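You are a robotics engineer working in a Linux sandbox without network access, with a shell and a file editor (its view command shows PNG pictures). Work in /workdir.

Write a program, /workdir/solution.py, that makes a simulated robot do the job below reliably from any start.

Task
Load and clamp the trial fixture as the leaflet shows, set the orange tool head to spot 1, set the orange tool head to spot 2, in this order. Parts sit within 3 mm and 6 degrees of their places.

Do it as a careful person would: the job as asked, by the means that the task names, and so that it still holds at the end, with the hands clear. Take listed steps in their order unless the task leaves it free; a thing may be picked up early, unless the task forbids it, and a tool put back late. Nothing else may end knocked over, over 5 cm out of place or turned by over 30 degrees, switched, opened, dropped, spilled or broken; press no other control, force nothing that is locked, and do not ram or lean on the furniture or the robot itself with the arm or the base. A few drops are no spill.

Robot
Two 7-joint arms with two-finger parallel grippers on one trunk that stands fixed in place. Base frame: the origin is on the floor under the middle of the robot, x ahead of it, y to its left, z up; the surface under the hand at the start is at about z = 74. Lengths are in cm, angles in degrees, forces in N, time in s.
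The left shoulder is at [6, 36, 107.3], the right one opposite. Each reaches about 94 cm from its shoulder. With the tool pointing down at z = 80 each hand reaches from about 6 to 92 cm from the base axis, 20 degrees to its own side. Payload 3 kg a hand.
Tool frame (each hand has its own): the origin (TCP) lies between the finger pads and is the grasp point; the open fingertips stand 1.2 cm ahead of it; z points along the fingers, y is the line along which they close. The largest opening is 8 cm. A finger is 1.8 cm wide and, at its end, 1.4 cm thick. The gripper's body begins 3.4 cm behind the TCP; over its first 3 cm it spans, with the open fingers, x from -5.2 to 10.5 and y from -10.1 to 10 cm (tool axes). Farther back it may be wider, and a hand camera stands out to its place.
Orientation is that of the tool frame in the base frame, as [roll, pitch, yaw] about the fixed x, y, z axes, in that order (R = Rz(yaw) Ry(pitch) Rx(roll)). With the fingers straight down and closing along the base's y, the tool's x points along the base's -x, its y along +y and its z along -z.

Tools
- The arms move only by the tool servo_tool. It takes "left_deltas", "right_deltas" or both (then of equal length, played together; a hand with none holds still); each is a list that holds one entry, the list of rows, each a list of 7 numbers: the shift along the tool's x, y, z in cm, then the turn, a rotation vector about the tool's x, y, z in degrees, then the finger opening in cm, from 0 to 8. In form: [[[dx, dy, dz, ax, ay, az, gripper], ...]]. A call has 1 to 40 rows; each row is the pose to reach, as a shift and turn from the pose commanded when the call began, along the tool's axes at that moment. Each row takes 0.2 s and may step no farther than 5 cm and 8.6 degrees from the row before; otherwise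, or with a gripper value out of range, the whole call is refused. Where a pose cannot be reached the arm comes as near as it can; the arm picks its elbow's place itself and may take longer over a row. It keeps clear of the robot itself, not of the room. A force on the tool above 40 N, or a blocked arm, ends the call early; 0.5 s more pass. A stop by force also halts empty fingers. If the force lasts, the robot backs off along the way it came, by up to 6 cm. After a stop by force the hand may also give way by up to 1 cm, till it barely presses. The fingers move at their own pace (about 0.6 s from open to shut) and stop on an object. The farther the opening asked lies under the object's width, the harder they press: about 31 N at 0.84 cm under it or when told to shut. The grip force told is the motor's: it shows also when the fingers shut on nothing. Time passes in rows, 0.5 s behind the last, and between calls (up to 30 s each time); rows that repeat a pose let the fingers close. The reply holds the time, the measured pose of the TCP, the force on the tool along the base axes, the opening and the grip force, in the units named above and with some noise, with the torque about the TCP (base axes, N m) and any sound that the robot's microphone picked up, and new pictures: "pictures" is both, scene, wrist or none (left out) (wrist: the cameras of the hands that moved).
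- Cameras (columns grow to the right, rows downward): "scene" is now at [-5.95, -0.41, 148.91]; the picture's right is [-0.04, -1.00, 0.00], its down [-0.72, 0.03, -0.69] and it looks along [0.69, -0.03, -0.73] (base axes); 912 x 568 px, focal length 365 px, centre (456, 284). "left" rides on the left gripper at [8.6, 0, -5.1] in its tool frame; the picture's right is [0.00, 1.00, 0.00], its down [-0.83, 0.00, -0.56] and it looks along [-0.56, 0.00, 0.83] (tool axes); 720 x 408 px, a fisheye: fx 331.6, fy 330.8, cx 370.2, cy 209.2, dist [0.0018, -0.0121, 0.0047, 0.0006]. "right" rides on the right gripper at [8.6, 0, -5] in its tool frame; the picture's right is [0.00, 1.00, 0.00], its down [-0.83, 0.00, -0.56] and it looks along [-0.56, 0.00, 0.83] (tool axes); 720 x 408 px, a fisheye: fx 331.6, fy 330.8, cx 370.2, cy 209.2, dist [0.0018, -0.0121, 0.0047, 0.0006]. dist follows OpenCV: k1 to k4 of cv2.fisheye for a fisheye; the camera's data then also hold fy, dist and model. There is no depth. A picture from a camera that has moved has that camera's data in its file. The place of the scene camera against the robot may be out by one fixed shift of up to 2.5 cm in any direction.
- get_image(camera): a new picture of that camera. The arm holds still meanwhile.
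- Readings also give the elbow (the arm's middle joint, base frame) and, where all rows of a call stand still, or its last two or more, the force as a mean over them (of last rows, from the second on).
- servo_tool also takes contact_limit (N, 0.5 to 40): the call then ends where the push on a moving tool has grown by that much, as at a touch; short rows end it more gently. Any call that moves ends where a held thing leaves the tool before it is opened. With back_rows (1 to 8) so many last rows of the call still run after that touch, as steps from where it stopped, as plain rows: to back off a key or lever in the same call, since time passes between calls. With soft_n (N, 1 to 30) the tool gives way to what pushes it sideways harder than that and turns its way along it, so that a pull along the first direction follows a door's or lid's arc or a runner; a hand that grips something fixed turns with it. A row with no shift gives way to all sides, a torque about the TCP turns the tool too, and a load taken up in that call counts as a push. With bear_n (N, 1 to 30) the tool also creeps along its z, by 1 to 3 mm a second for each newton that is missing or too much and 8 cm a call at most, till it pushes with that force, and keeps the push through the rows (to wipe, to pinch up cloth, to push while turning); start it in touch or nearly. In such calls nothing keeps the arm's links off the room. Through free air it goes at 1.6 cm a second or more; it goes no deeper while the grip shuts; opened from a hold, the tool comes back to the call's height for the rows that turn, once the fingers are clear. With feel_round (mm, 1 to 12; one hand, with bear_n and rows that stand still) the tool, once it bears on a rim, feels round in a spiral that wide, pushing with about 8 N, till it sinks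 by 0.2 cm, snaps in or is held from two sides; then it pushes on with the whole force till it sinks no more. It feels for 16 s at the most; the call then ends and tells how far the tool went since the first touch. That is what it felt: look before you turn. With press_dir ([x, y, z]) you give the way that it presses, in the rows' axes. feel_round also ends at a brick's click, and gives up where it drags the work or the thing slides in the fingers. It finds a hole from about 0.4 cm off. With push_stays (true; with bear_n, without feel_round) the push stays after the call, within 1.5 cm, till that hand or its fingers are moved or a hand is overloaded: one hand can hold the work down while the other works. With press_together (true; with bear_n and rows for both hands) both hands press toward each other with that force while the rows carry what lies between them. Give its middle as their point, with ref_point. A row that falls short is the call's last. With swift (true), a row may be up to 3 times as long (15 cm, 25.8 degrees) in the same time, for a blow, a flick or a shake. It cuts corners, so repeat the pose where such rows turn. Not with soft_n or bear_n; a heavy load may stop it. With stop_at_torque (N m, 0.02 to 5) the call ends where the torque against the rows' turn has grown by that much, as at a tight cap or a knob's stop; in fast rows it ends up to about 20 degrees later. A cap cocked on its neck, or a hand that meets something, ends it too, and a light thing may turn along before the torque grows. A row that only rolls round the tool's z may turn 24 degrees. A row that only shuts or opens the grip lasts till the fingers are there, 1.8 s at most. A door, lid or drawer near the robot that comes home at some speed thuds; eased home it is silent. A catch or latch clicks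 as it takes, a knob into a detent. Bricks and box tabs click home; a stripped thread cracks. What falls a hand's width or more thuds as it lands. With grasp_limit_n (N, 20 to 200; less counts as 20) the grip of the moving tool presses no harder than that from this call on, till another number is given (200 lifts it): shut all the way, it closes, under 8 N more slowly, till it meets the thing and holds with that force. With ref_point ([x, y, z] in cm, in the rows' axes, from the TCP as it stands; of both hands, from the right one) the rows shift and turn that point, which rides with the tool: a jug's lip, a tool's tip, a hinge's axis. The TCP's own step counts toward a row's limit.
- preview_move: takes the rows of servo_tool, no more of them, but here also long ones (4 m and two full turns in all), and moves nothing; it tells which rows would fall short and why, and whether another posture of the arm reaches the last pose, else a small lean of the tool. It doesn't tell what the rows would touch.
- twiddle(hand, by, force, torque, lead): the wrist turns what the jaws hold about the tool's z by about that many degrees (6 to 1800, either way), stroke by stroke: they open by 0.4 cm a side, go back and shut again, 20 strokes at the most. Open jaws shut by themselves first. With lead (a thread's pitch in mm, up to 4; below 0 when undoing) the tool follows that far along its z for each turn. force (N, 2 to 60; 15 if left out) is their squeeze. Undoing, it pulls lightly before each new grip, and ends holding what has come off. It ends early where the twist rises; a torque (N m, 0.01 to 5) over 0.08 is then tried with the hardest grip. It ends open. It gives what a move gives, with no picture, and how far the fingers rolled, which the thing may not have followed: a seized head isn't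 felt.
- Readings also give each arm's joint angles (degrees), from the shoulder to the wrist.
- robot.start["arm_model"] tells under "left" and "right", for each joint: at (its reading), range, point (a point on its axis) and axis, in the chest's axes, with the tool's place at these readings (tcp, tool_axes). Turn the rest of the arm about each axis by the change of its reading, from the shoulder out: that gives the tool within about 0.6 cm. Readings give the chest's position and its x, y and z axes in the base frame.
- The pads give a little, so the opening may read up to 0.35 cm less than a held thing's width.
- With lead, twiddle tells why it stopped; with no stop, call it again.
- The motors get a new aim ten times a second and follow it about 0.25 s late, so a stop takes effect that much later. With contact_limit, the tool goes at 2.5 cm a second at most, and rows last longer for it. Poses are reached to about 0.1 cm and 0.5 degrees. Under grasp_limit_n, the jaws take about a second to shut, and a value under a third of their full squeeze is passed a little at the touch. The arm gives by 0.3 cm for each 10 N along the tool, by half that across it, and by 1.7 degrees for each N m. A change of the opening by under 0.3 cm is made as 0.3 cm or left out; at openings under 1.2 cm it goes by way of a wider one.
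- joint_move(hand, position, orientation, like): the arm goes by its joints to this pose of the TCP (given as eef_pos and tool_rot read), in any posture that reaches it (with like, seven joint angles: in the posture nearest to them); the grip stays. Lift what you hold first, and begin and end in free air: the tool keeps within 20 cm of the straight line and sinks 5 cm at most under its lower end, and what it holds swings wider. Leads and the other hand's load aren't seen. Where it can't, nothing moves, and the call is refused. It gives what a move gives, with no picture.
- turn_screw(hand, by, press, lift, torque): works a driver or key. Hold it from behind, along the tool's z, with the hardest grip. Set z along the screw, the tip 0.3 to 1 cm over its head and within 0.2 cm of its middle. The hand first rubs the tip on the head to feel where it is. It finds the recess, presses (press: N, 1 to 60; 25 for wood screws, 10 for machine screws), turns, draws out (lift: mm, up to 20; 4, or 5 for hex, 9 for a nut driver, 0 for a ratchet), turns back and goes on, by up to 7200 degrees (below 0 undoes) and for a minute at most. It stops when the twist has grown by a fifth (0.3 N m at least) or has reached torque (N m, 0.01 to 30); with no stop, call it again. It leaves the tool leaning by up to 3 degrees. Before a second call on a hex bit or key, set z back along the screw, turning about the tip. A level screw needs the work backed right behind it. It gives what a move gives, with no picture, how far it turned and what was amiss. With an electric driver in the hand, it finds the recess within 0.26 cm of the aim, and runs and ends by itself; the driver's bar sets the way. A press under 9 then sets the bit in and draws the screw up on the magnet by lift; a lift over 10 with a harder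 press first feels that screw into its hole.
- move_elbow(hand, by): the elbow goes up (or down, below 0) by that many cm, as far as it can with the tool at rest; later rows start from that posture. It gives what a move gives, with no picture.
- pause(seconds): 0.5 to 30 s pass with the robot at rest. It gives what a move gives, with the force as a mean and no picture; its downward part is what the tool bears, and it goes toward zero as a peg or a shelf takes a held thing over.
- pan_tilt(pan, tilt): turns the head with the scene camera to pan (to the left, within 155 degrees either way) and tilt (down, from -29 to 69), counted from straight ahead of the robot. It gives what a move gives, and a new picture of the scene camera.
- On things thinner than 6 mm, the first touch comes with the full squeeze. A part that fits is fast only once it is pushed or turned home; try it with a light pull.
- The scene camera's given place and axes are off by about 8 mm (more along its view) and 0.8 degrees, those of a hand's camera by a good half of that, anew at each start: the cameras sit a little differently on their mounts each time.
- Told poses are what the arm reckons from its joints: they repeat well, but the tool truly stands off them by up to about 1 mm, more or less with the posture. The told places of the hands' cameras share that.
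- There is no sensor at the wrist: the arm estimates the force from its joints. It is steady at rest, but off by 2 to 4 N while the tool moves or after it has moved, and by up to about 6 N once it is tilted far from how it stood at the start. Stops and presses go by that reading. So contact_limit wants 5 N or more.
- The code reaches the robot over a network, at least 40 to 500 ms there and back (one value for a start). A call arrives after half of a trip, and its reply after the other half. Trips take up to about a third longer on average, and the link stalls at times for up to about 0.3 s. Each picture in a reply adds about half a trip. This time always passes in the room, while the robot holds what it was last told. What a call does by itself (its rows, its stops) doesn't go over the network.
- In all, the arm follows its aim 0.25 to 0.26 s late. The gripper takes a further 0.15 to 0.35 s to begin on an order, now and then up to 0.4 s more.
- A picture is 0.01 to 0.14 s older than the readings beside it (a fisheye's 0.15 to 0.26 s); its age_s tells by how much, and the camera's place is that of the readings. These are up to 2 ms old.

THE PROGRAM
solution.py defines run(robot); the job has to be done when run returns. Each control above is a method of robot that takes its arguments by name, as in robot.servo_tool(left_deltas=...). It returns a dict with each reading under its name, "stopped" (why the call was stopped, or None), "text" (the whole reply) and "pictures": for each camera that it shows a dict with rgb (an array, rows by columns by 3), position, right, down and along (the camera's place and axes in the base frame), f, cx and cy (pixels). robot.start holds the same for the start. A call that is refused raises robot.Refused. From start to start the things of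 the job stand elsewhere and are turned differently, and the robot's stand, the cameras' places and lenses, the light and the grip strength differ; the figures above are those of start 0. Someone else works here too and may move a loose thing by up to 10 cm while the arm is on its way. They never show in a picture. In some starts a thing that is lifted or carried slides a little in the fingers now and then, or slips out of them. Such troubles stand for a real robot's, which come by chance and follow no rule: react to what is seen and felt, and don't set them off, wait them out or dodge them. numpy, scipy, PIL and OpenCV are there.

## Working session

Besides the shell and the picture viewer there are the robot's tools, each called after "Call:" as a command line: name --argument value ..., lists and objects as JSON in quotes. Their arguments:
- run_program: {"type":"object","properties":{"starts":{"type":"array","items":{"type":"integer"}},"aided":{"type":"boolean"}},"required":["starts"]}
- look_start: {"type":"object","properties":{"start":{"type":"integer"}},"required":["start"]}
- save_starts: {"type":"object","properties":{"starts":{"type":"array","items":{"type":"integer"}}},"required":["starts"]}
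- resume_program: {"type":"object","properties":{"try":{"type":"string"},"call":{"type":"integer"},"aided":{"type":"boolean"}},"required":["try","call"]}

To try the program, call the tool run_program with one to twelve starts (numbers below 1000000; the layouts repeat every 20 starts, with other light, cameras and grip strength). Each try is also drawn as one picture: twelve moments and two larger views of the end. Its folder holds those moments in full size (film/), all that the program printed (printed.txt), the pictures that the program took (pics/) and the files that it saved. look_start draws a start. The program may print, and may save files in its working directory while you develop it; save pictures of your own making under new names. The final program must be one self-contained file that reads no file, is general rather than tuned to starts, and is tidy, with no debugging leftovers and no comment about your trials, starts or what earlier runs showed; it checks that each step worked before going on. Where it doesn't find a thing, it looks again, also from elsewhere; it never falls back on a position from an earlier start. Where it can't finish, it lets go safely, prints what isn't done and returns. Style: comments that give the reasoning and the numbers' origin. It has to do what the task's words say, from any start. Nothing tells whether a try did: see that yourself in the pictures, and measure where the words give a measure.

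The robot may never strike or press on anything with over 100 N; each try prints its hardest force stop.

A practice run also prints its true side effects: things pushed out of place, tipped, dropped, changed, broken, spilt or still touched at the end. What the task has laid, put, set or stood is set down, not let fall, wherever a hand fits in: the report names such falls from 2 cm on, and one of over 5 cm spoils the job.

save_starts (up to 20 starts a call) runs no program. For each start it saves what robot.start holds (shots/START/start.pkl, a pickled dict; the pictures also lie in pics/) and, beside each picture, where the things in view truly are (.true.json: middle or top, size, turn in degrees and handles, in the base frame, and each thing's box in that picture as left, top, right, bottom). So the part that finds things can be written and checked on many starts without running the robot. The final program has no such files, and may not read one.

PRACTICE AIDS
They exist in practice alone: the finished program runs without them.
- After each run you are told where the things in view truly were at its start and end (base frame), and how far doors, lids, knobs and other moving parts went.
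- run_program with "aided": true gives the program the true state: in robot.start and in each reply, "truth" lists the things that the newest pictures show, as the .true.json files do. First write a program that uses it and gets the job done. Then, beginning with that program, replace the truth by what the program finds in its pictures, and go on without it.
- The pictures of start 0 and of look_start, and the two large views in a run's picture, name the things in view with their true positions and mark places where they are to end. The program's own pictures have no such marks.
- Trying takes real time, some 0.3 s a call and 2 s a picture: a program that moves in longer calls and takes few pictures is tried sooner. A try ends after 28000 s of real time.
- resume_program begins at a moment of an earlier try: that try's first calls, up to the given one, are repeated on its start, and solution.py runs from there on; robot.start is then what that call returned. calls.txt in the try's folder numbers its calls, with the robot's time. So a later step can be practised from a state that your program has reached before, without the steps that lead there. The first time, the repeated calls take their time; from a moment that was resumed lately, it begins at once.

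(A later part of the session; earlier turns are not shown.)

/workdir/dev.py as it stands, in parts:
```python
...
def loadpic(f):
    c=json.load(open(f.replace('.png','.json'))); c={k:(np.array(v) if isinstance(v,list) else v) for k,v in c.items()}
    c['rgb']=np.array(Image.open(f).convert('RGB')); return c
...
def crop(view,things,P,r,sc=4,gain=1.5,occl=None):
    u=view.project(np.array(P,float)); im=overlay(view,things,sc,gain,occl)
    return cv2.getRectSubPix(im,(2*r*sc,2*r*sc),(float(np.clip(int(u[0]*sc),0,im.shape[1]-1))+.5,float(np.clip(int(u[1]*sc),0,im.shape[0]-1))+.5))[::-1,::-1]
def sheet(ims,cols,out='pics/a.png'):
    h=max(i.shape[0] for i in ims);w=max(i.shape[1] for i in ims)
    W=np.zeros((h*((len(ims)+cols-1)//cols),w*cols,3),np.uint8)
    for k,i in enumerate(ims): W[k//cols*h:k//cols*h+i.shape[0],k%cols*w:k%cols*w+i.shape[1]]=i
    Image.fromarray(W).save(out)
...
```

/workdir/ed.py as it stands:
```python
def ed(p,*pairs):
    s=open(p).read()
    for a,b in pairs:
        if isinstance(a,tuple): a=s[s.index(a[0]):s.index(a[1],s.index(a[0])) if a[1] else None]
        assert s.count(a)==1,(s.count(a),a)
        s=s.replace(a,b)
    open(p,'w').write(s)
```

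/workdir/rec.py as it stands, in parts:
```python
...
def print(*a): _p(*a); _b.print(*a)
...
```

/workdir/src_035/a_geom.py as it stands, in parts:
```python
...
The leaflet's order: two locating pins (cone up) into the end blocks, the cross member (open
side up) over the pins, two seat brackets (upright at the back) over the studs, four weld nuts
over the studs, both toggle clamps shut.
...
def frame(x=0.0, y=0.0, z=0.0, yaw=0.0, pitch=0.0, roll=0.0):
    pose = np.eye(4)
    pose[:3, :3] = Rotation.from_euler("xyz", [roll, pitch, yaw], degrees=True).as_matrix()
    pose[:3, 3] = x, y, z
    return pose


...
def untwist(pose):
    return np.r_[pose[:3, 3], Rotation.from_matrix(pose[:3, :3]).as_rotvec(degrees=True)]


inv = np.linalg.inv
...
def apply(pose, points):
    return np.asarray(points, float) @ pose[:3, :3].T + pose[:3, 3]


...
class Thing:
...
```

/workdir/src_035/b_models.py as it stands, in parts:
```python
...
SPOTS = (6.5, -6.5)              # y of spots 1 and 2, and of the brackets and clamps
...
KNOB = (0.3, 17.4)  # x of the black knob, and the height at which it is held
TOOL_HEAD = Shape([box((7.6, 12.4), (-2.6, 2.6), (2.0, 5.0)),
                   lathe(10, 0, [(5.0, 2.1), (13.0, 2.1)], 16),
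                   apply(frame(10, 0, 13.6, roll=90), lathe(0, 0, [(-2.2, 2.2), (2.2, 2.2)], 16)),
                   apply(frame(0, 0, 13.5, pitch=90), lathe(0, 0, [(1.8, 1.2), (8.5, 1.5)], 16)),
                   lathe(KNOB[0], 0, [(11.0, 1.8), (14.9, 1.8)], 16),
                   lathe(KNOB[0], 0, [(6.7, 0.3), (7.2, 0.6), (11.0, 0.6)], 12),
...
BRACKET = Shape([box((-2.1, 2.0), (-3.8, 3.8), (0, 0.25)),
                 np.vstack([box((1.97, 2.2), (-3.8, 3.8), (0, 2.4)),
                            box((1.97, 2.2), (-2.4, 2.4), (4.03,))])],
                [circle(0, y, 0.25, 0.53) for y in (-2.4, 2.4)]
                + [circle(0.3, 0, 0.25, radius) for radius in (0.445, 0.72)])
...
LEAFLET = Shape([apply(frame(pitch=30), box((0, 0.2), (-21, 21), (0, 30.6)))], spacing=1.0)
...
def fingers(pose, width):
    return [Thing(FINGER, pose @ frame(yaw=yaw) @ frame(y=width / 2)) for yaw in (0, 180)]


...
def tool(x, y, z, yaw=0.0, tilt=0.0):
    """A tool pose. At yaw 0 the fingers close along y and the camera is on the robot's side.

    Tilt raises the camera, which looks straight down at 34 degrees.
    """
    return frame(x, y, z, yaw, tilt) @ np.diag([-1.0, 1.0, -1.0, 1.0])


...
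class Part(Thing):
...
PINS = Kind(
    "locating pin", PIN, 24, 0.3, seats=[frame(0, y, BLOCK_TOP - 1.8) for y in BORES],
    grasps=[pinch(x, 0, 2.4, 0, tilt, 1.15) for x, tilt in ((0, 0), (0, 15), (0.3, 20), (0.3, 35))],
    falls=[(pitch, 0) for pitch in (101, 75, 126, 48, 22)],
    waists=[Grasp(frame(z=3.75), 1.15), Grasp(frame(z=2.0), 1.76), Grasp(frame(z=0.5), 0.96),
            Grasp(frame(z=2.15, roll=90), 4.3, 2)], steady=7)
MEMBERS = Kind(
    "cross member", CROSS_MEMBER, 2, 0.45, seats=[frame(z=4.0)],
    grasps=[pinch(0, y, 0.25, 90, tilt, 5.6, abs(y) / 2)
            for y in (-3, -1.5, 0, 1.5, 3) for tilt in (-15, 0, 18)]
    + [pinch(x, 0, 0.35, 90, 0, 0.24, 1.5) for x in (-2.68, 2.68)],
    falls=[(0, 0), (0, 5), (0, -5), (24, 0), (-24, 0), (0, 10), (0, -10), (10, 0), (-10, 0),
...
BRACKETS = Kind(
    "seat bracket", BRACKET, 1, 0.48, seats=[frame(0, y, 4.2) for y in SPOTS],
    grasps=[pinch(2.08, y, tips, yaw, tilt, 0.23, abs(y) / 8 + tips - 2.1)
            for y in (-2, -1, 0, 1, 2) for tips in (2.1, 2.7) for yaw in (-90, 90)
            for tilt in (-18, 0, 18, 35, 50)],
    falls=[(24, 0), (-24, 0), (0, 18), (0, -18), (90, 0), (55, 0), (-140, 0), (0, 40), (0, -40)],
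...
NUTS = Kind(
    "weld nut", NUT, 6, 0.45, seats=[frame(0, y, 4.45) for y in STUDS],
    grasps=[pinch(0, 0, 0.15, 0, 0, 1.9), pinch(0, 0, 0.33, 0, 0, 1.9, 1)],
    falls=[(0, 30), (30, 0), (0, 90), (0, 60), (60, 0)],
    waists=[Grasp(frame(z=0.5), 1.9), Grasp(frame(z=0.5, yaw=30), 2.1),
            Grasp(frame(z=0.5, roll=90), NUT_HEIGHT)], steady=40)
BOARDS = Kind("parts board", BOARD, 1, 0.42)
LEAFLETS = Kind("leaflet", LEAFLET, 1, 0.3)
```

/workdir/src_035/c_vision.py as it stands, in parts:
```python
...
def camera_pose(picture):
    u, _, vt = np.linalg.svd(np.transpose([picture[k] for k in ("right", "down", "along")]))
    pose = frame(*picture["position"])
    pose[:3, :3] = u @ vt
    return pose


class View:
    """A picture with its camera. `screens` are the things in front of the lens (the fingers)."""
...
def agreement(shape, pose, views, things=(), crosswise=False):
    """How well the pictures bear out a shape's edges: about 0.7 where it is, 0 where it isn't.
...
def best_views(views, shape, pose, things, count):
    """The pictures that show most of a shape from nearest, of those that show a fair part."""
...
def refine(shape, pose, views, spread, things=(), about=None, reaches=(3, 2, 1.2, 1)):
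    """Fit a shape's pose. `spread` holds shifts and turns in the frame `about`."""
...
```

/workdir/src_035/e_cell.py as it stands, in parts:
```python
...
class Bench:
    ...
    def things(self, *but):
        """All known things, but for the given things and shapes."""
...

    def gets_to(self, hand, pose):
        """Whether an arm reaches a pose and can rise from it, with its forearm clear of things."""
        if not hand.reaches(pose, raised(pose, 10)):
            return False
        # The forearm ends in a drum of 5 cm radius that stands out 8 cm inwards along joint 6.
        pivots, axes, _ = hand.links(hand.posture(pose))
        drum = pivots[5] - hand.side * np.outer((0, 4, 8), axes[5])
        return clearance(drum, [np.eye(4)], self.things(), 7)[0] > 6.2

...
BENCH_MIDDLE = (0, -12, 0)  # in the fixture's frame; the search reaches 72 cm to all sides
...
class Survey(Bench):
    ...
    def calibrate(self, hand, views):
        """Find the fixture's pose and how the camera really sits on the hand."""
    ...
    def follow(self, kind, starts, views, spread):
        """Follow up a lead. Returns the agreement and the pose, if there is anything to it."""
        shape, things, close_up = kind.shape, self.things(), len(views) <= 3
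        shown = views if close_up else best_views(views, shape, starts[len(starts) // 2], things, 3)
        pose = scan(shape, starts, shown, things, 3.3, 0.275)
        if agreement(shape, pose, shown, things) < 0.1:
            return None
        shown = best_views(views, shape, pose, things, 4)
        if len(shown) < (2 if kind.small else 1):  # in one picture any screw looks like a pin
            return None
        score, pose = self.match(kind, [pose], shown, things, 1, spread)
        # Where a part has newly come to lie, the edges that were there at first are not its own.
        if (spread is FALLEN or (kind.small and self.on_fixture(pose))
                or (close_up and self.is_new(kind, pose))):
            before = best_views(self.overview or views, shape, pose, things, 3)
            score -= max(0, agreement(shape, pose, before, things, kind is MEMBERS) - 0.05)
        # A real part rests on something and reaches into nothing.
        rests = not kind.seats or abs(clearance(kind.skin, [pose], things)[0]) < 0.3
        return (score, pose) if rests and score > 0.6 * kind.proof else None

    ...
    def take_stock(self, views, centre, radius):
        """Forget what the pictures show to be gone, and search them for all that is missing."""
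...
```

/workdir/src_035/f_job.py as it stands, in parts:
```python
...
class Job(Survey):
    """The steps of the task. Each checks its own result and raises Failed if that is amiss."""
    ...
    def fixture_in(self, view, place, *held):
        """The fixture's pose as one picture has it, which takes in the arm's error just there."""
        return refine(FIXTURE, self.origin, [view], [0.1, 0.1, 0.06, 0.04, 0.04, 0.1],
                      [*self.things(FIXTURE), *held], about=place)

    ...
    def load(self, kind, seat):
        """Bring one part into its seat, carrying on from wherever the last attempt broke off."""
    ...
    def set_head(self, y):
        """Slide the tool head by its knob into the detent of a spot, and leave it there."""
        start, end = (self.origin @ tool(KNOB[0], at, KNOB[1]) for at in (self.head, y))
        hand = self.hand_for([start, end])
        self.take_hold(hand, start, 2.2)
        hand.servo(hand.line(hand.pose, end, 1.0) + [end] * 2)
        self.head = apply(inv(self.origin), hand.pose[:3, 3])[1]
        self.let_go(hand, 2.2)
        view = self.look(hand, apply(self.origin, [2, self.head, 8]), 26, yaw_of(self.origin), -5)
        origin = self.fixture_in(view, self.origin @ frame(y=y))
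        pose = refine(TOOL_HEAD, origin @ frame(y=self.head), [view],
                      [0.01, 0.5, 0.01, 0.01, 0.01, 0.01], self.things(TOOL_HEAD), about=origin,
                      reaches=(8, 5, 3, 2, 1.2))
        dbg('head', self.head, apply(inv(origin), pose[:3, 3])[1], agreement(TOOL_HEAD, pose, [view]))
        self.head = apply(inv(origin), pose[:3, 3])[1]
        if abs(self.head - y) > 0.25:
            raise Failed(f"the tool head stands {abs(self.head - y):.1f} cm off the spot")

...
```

View /workdir/pics/a.png

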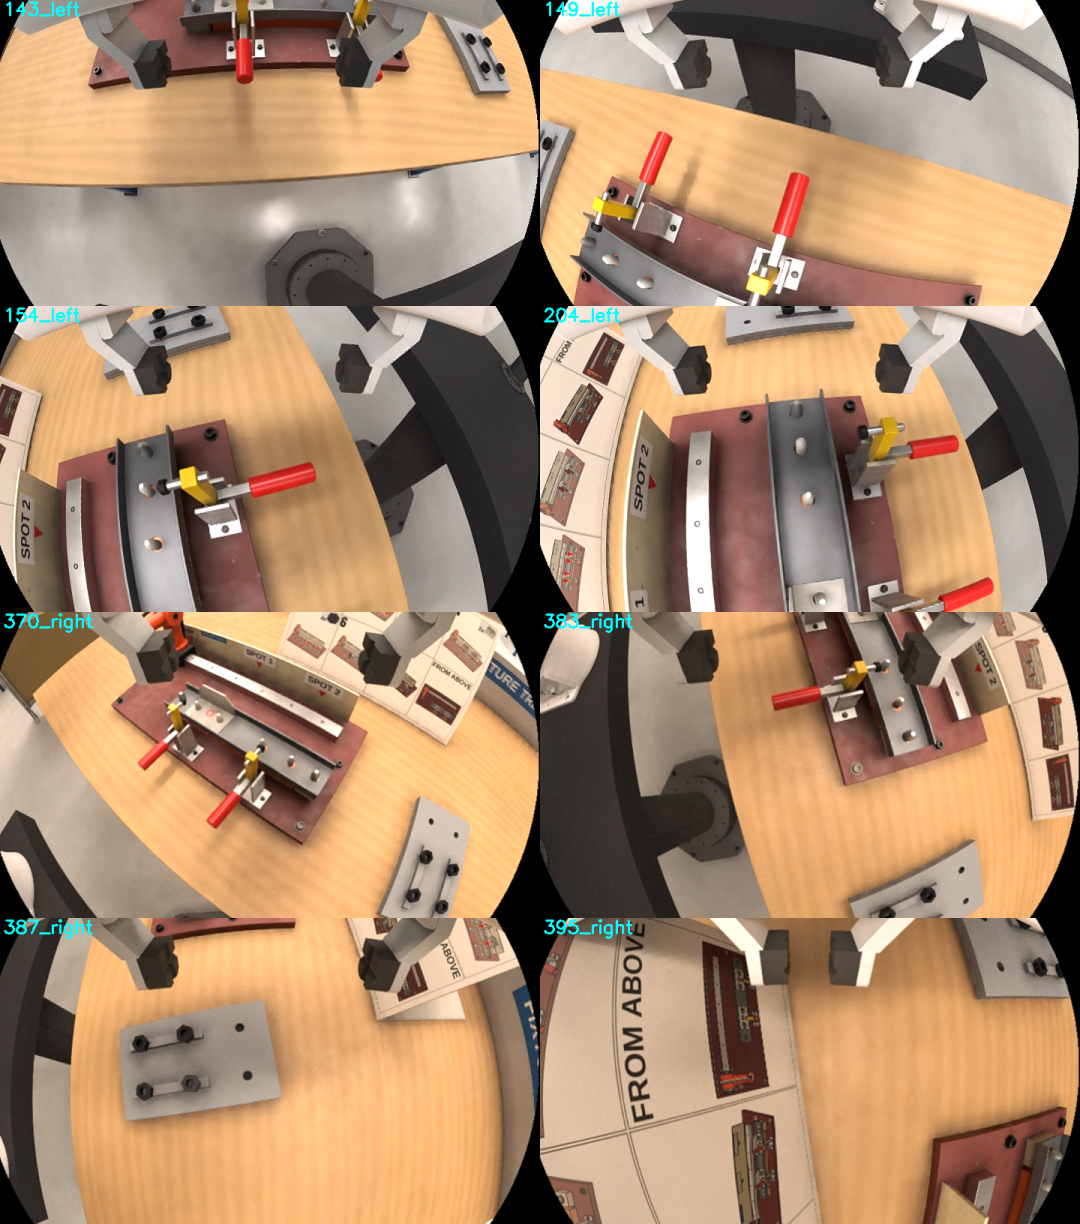

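```bash
cd /workdir && export OMP_NUM_THREADS=1 && cat > rp2.py <<'EOF'
from dev import *
import dev,types
dev.dbg=lambda *a:None
def replay(run,start,F):
    S=pickle.load(open('shots/%d/start.pkl'%start,'rb')); job=Job(types.SimpleNamespace(start=S)); job.origin=F
    files=sorted(glob.glob('runs/%s/pics/*.png'%run))[3:]; eye0={h.name:h.eye for h in job.hands}
    def view(f,w=8):
        h=job.hands['right' in f]; p=loadpic(f); t=camera_pose(p)@inv(eye0[h.name]); v=View(p,t@h.eye,fingers(t,w)); v.tool=t; return v
    for h,fs in zip(job.hands,(files[:7],files[7:14])): job.calibrate(h,[view(f) for f in fs])
    return job,files,view
EOF
cat > t53.py <<'EOF'
from rp2 import *
job,files,view=replay('035_start511',511,frame(57,2,74)); print(untwist(job.origin))
job.loaded=[Part(k,job.origin@s) for k in (PINS,MEMBERS,BRACKETS,NUTS) for s in k.seats]; job.clamps=dict.fromkeys(SPOTS,0); ims=[]
for f,y in zip(files[-7:],[6.5]*5+[-6.5]*2):
    v=view(f); job.head=y; origin=job.fixture_in(v,job.origin@frame(y=y)); out=[]
    for d in (-.1,0,.1):
        pose=refine(TOOL_HEAD,origin@frame(y=y+d),[v],[0.01,0.5,0.01,0.01,0.01,0.01],job.things(TOOL_HEAD),about=origin,reaches=(8,5,3,2,1.2))
        out.append(apply(inv(origin),pose[:3,3])[1]-y)
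    print(f[-13:],np.array(out),np.array([agreement(TOOL_HEAD,origin@frame(y=y+d),[v],job.things(TOOL_HEAD)) for d in np.arange(-.6,.61,.1)]))
    ims.append(crop(v,[Thing(TOOL_HEAD,origin@frame(y=y))],apply(origin,[3,y,11]),120,2,1.2))
sheet([ims[0],ims[5]],2)
EOF
python t53.py; grep -h " head " runs/0[123]*/log.txt | awk '$2=="head"{d=$4-($4>0?6.5:-6.5); printf "%.2f/%s ", d,$5}' | tr ' ' '\n' | sort -n | awk '{a[NR]=$0} END{print NR; for(i=1;i<=6;i++)printf "%s ",a[i]; printf "... %s ... ",a[int(NR/2)]; for(i=NR-5;i<=NR;i++)printf "%s ",a[i]}'
```

```text
[57.05  2.05 74.05  0.    0.    0.06]
/262_left.png [0.42 0.42 0.42] [-0.04 -0.03 -0.    0.03  0.03  0.04  0.08  0.16  0.27  0.37  0.44  0.37  0.25]
/272_left.png [0.37 0.37 0.37] [-0.03 -0.01  0.02  0.05  0.05  0.05  0.09  0.22  0.34  0.43  0.41  0.3   0.18]
/280_left.png [0.37 0.37 0.38] [-0.05 -0.03  0.01  0.01  0.02  0.08  0.14  0.21  0.33  0.41  0.41  0.31  0.16]
/289_left.png [0.4 0.4 0.4] [-0.03 -0.03  0.01  0.04  0.05  0.06  0.09  0.17  0.3   0.39  0.43  0.36  0.22]
/297_left.png [0.28 0.28 0.28] [-0.04 -0.01  0.02  0.04  0.08  0.12  0.21  0.31  0.39  0.42  0.31  0.18  0.08]
/306_left.png [0.36 0.36 0.36] [-0.06 -0.03  0.01  0.04  0.05  0.07  0.11  0.23  0.33  0.41  0.4   0.28  0.19]
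317_right.png [0.12 0.12 0.12] [-0.    0.01  0.07  0.13  0.17  0.28  0.35  0.38  0.33  0.2   0.11  0.09  0.08]
100
-0.21/0.37 -0.13/0.39 -0.06/0.38 -0.06/0.4 -0.05/0.4 -0.03/0.39 ... 0.04/0.42 ... 0.12/0.38 0.12/0.4 0.13/0.34 0.13/0.36 0.13/0.37 0.19/0.42 
```

View /workdir/pics/a.png

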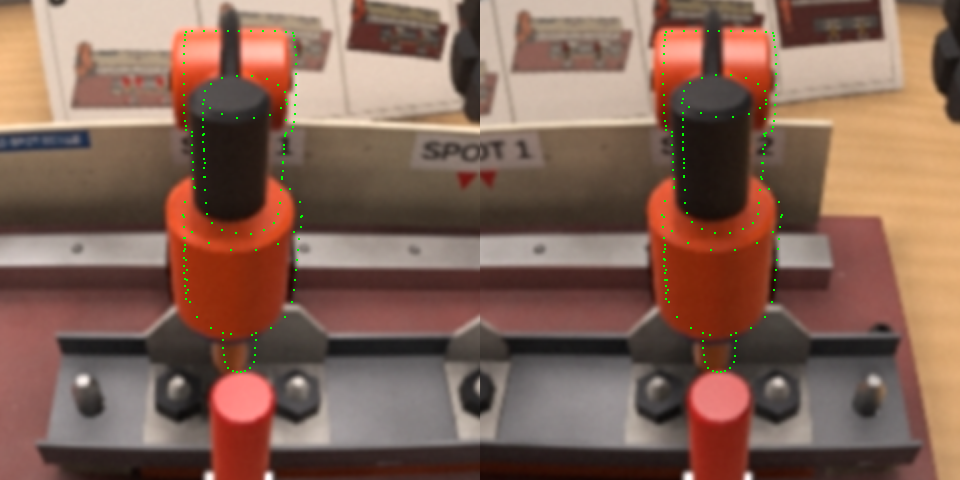

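```bash
cd /workdir && export OMP_NUM_THREADS=1 && cat > t54.py <<'EOF'
from rp2 import *
job,files,view=replay('035_start513',513,frame(57,17,74))
dev.dbg=lambda *a:print(*a) if a[0]=='found' and a[1] in('leaflet','seat bracket') else None
job.overview=[view(f) for f in files[:14]]; job.take_stock(job.overview,apply(job.origin,BENCH_MIDDLE),72); job.at_first=list(job.loose)
job.loose=[p for p in job.loose if p.kind in (LEAFLETS,BOARDS,NUTS)]
job.loaded=[Part(k,job.origin@s) for k in (PINS,MEMBERS,BRACKETS) for s in k.seats][:-1]
print('second'); V=[view(f) for f in files[-15:-1]]; job.take_stock(V,apply(job.origin,BENCH_MIDDLE),72)
for p in job.loose:
    if p.kind is BRACKETS:
        print('before',agreement(BRACKET,p.pose,best_views(job.overview,BRACKET,p.pose,job.things(p),3),job.things(p)))
        sheet([crop(v,job.things(),p.middle,90,2,1.1) for v in best_views(V,BRACKET,p.pose,job.things(p),4)],4)
EOF
python t54.py; sed -n '/    def look(self/,/def spot_fixture/p' src/e_cell.py; grep -l "fell short" runs/*/printed.txt
```

```text
found leaflet [88.91  5.21 87.19] 0.3792546264239836 0.0015781908280326107 0.7447512218558628
found seat bracket [59.98 58.36 76.03] 136.02023002051894 0.0009966939797147246 0.751770557516822
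found seat bracket [41.8  22.96 75.94] -38.70134621293694 0.001235206593906671 0.7330265748845729
second
found seat bracket [ 98.2  -12.16  76.01] -176.99135328529138 0.00031941063081203765 0.40538662150268184
    def look(self, hand, target, distance, yaw, tilt):
        """A picture of a point, from as near to the given view as the hand can safely get."""
        pose = tool(*target, yaw, tilt) @ frame(*-apply(hand.eye, [0, 0, distance]))
        points = np.vstack([PALM_SKIN, finger_points(8)])
        for _ in range(40):
            if clearance(points, [pose], self.things())[0] < 2.9:
                pose = raised(pose, 2)
            elif not hand.reaches(pose):
                pose = frame(*0.06 * (tool(55, 30 * hand.side, 100) - pose)[:3, 3]) @ pose
            else:
                break
        self.approach(hand, pose, 8.0)
        return hand.view()

    def look_around(self, target, distance, turn=0):
        """Pictures of a point by the nearer hand, from one side after the other."""
        hand = min(self.hands, key=lambda hand: abs(hand.polar(frame(*target))[0] - 50))
        bearing = hand.polar(frame(*target))[1]
        for yaw, tilt in ((20, 20), (-70, 10), (-140, 10)):
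            yield self.look(hand, target, distance, bearing + (yaw + turn) * hand.side, tilt)

    def spot_fixture(self):
runs/020_start149/printed.txt
runs/021_start160/printed.txt
runs/035_start515/printed.txt
```

```bash
cd /workdir && export OMP_NUM_THREADS=1 && cat > te.py <<'EOF'
from ed import ed
ed('src/f_job.py',
('''        start, end = (self.origin @ tool(KNOB[0], at, KNOB[1]) for at in (self.head, y))
''','''        # The arm gives and may stop short of the detent: after a near miss it aims past by as much.
        aim = 2 * y - self.head if abs(self.head - y) < 0.7 else y
        start, end = (self.origin @ tool(KNOB[0], at, KNOB[1]) for at in (self.head, aim))
'''))
ed('src/e_cell.py',
('''    def gets_to(self''','''    def under_leaflet(self, pose):
        places = [apply(inv(t.pose), pose[:3, 3]) for t in self.loose if t.kind is LEAFLETS]
        return any(x > -2.5 and abs(y) < LEAFLET.high[1] + 2 for x, y, _ in places)

    def gets_to(self'''),
('''        if agreement(shape, pose, shown, things) < 0.1:
''','''        # The leaflet's print and stand have edges like parts, and a hand has no room there.
        if agreement(shape, pose, shown, things) < 0.1 or self.under_leaflet(pose):
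'''))
EOF
python te.py && ./mk.sh && cat > t55.py <<'EOF'
from dev import *
L={};P={}
for f in glob.glob('shots/*/pics/000_*.true.json'):
    n=int(f.split('/')[1])%20; T=json.load(open(f)); T=T if isinstance(T,list) else T.get('things',T)
    for t in T:
        if 'leaflet' in t['name']: L[n]=t
        elif any(k in t['name'] for k in('pin','bracket','member','nut','board')): P.setdefault(n,set()).add(tuple(np.round(t['middle'][:2])))
print(L[next(iter(L))]); out=[]
for n in sorted(L):
    t=L[n]; yaw=[v for k,v in t.items() if 'turn' in k][0]; F=frame(*t['middle'][:2],0,yaw+90)@frame(-7.7)
    q=apply(inv(F),[[*p,0] for p in P[n]]); out.append('%d:%.0f'%(n,np.maximum(-2.5-q[:,0],abs(q[:,1])-23).min()))
print(' '.join(out))
EOF
python t55.py
```

```text
1832 solution.pyTraceback (most recent call last):
  File "/workdir/t55.py", line 7, in <module>
    elif any(k in t['name'] for k in('pin','bracket','member','nut','board')): P.setdefault(n,set()).add(tuple(np.round(t['middle'][:2])))
                                                                                                                        ~^^^^^^^^^^
KeyError: 'middle'
```

Call:
run_program --starts '[511,515]'

```text
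start 511: the program ran to its end; ended at 681 s after 255 calls; force stops 0; side effects: none; picture: runs/037_start511/film.png
truly, at the start (base frame, cm): locating pin middle [48.5, -2.1, 76.1], turned -98.0 degrees; seat bracket middle [43.6, 11.0, 76.0], turned -120.0 degrees; locating pin middle [47.5, -48.3, 76.1], turned -93.0 degrees; seat bracket middle [42.0, 0.9, 76.0], turned -175.0 degrees; short cross member middle [57.1, -21.3, 74.8], turned 174.0 degrees; black weld nut middle [45.3, -31.6, 77.1], turned -86.0 degrees; black weld nut middle [45.7, -37.6, 77.1], turned -69.0 degrees; black weld nut middle [51.3, -31.2, 77.1], turned -52.0 degrees; black weld nut middle [51.7, -37.2, 77.1], turned -35.0 degrees; orange tool head middle [64.5, 27.5, 84.5], slid to 0.0 (shut 0.0, open 34.5); left toggle clamp middle [48.5, 8.5, 81.8], turned to 85.0 degrees (shut 0.0, open 85.0); right toggle clamp middle [48.5, -4.5, 81.8], turned to 85.0 degrees (shut 0.0, open 85.0); grey parts board middle [51.5, -34.2, 75.3], turned -86.0 degrees; leaflet middle [92.7, 2.9, 87.3], turned -73.0 degrees
truly, at the end (base frame, cm): locating pin middle [57.0, -10.8, 77.9], turned -11.0 degrees; seat bracket middle [57.1, -4.6, 80.2], turned -90.0 degrees; locating pin middle [57.0, 14.8, 77.9], turned -15.0 degrees; seat bracket middle [57.0, 8.5, 80.2], turned -90.0 degrees; short cross member middle [57.0, 1.9, 78.8], turned -90.0 degrees; black weld nut middle [57.1, 10.9, 79.0], turned -91.0 degrees; black weld nut middle [57.0, -2.1, 79.0], turned -90.0 degrees; black weld nut middle [56.9, -6.9, 79.0], turned -90.0 degrees; black weld nut middle [57.0, 6.1, 79.0], turned -30.0 degrees; orange tool head middle [64.5, -4.5, 84.5], slid to 32.03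 (shut 0.0, open 34.5); grey parts board middle [51.5, -34.2, 75.3], turned -86.0 degrees
truly, parts that move: orange tool head slides from 0 (shut) to 345 (open) mm: 0 at the start, 0 to 320.9 on the way, 320.3 at the end; left toggle clamp turns from 0 (shut) to 85 (open) degrees: 85 at the start, 0 to 85 on the way, 0 at the end; right toggle clamp turns from 0 (shut) to 85 (open) degrees: 85 at the start, -0 to 85 on the way, -0 at the end
set the tool head to spot 1: the tool head stands 0.4 cm off the spot
set the tool head to spot 2: the tool head stands 0.3 cm off the spot
The job is done.

start 515: the program ran to its end; ended at 662 s after 224 calls; force stops 0; side effects: none; picture: runs/037_start515/film.png
truly, at the start (base frame, cm): locating pin middle [46.1, -35.8, 76.1], turned 80.0 degrees; seat bracket middle [43.5, 50.6, 76.0], turned -105.0 degrees; locating pin middle [30.4, -27.0, 76.1], turned -41.0 degrees; seat bracket middle [33.6, 38.9, 76.0], turned -37.0 degrees; short cross member middle [44.8, -11.2, 74.8], turned 179.0 degrees; black weld nut middle [40.4, -21.8, 77.1], turned -90.0 degrees; black weld nut middle [40.4, -27.8, 77.1], turned -73.0 degrees; black weld nut middle [46.4, -21.9, 77.1], turned -56.0 degrees; black weld nut middle [46.4, -27.9, 77.1], turned -39.0 degrees; orange tool head middle [54.5, 37.5, 84.5], slid to 0.0 (shut 0.0, open 34.5); grey parts board middle [46.4, -24.9, 75.3], turned -90.0 degrees; leaflet middle [81.6, 13.6, 87.3], turned -93.0 degrees; left toggle clamp middle [38.5, 18.5, 81.8], turned to 85.0 degrees (shut 0.0, open 85.0); right toggle clamp middle [38.5, 5.5, 81.8], turned to 85.0 degrees (shut 0.0, open 85.0)
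truly, at the end (base frame, cm): locating pin middle [47.0, 24.8, 77.9], turned 140.0 degrees; seat bracket middle [47.1, 18.5, 80.2], turned -90.0 degrees; locating pin middle [47.0, -0.8, 77.9], turned -41.0 degrees; seat bracket middle [47.0, 5.6, 80.2], turned -90.0 degrees; short cross member middle [47.1, 12.0, 78.8], turned -90.0 degrees; black weld nut middle [47.0, 20.9, 79.0], turned -90.0 degrees; black weld nut middle [47.0, 7.9, 79.0], turned -90.0 degrees; black weld nut middle [47.0, 3.1, 79.0], turned -90.0 degrees; black weld nut middle [47.0, 16.1, 79.0], turned -30.0 degrees; orange tool head middle [54.5, 5.5, 84.5], slid to 32.05 (shut 0.0, open 34.5); left toggle clamp middle [42.1, 18.5, 83.3], turned to 0.1 degrees (shut 0.0, open 85.0); grey parts board middle [46.4, -24.9, 75.3], turned -90.0 degrees
truly, parts that move: orange tool head slides from 0 (shut) to 345 (open) mm: 0 at the start, 0 to 320.5 on the way, 320.5 at the end; left toggle clamp turns from 0 (shut) to 85 (open) degrees: 85 at the start, 0.1 to 85 on the way, 0.1 at the end; right toggle clamp turns from 0 (shut) to 85 (open) degrees: 85 at the start, -0 to 85 on the way, -0 at the end
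load seat bracket 1: the seat bracket is no longer where it was
The job is done.
```

```bash
cd /workdir && cat mk.sh && cat t55.py && ls src && wc -l src/* && diff -r src src_035
```

```text
#!/bin/sh
# mk.sh [final]
cd /workdir
if [ "$1" = final ]; then cat src/[a-y]_*.py | grep -v '^ *dbg(' > solution.py; else cat src/[a-y]_*.py rec.py > solution.py; fi
python -c "import solution" && wc -l solution.py
from dev import *
L={};P={}
for f in glob.glob('shots/*/pics/000_*.true.json'):
    n=int(f.split('/')[1])%20; T=json.load(open(f)); T=T if isinstance(T,list) else T.get('things',T)
    for t in T:
        if 'leaflet' in t['name']: L[n]=t
        elif any(k in t['name'] for k in('pin','bracket','member','nut','board')): P.setdefault(n,set()).add(tuple(np.round(t['middle'][:2])))
print(L[next(iter(L))]); out=[]
for n in sorted(L):
    t=L[n]; yaw=[v for k,v in t.items() if 'turn' in k][0]; F=frame(*t['middle'][:2],0,yaw+90)@frame(-7.7)
    q=apply(inv(F),[[*p,0] for p in P[n]]); out.append('%d:%.0f'%(n,np.maximum(-2.5-q[:,0],abs(q[:,1])-23).min()))
print(' '.join(out))
a_geom.py
b_models.py
c_vision.py
d_hand.py
e_cell.py
f_job.py
  196 src/a_geom.py
  198 src/b_models.py
  293 src/c_vision.py
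  166 src/d_hand.py
  570 src/e_cell.py
  371 src/f_job.py
 1794 total
diff -r src/e_cell.py src_035/e_cell.py
104,107d103
<     def under_leaflet(self, pose):
<         places = [apply(inv(t.pose), pose[:3, 3]) for t in self.loose if t.kind is LEAFLETS]
<         return any(x > -2.5 and abs(y) < LEAFLET.high[1] + 2 for x, y, _ in places)
< 
463,464c459
<         # The leaflet's print and stand have edges like parts, and a hand has no room there.
<         if agreement(shape, pose, shown, things) < 0.1 or self.under_leaflet(pose):
---
>         if agreement(shape, pose, shown, things) < 0.1:
diff -r src/f_job.py src_035/f_job.py
319,321c319
<         # The arm gives and may stop short of the detent: after a near miss it aims past by as much.
<         aim = 2 * y - self.head if abs(self.head - y) < 0.7 else y
<         start, end = (self.origin @ tool(KNOB[0], at, KNOB[1]) for at in (self.head, aim))
---
>         start, end = (self.origin @ tool(KNOB[0], at, KNOB[1]) for at in (self.head, y))
```

```bash
cd /workdir && sed -i "s/^    for t in T:/    for t in (t for t in T if 'middle' in t):/" t55.py && python t55.py; ./mk.sh final; awk 'length>100' solution.py; grep -n -E "dbg|TEST|open\(|imwrite|pickle" solution.py; diff solution.py final_b.py
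```

```text
1782 solution.py
957,960d956
<     def under_leaflet(self, pose):
<         places = [apply(inv(t.pose), pose[:3, 3]) for t in self.loose if t.kind is LEAFLETS]
<         return any(x > -2.5 and abs(y) < LEAFLET.high[1] + 2 for x, y, _ in places)
< 
1314,1315c1310
<         # The leaflet's print and stand have edges like parts, and a hand has no room there.
<         if agreement(shape, pose, shown, things) < 0.1 or self.under_leaflet(pose):
---
>         if agreement(shape, pose, shown, things) < 0.1:
1731,1733c1726
<         # The arm gives and may stop short of the detent: after a near miss it aims past by as much.
<         aim = 2 * y - self.head if abs(self.head - y) < 0.7 else y
<         start, end = (self.origin @ tool(KNOB[0], at, KNOB[1]) for at in (self.head, aim))
---
>         start, end = (self.origin @ tool(KNOB[0], at, KNOB[1]) for at in (self.head, y))Traceback (most recent call last):
  File "/workdir/t55.py", line 8, in <module>
    print(L[next(iter(L))]); out=[]
            ~~~~^^^^^^^^^
StopIteration
```

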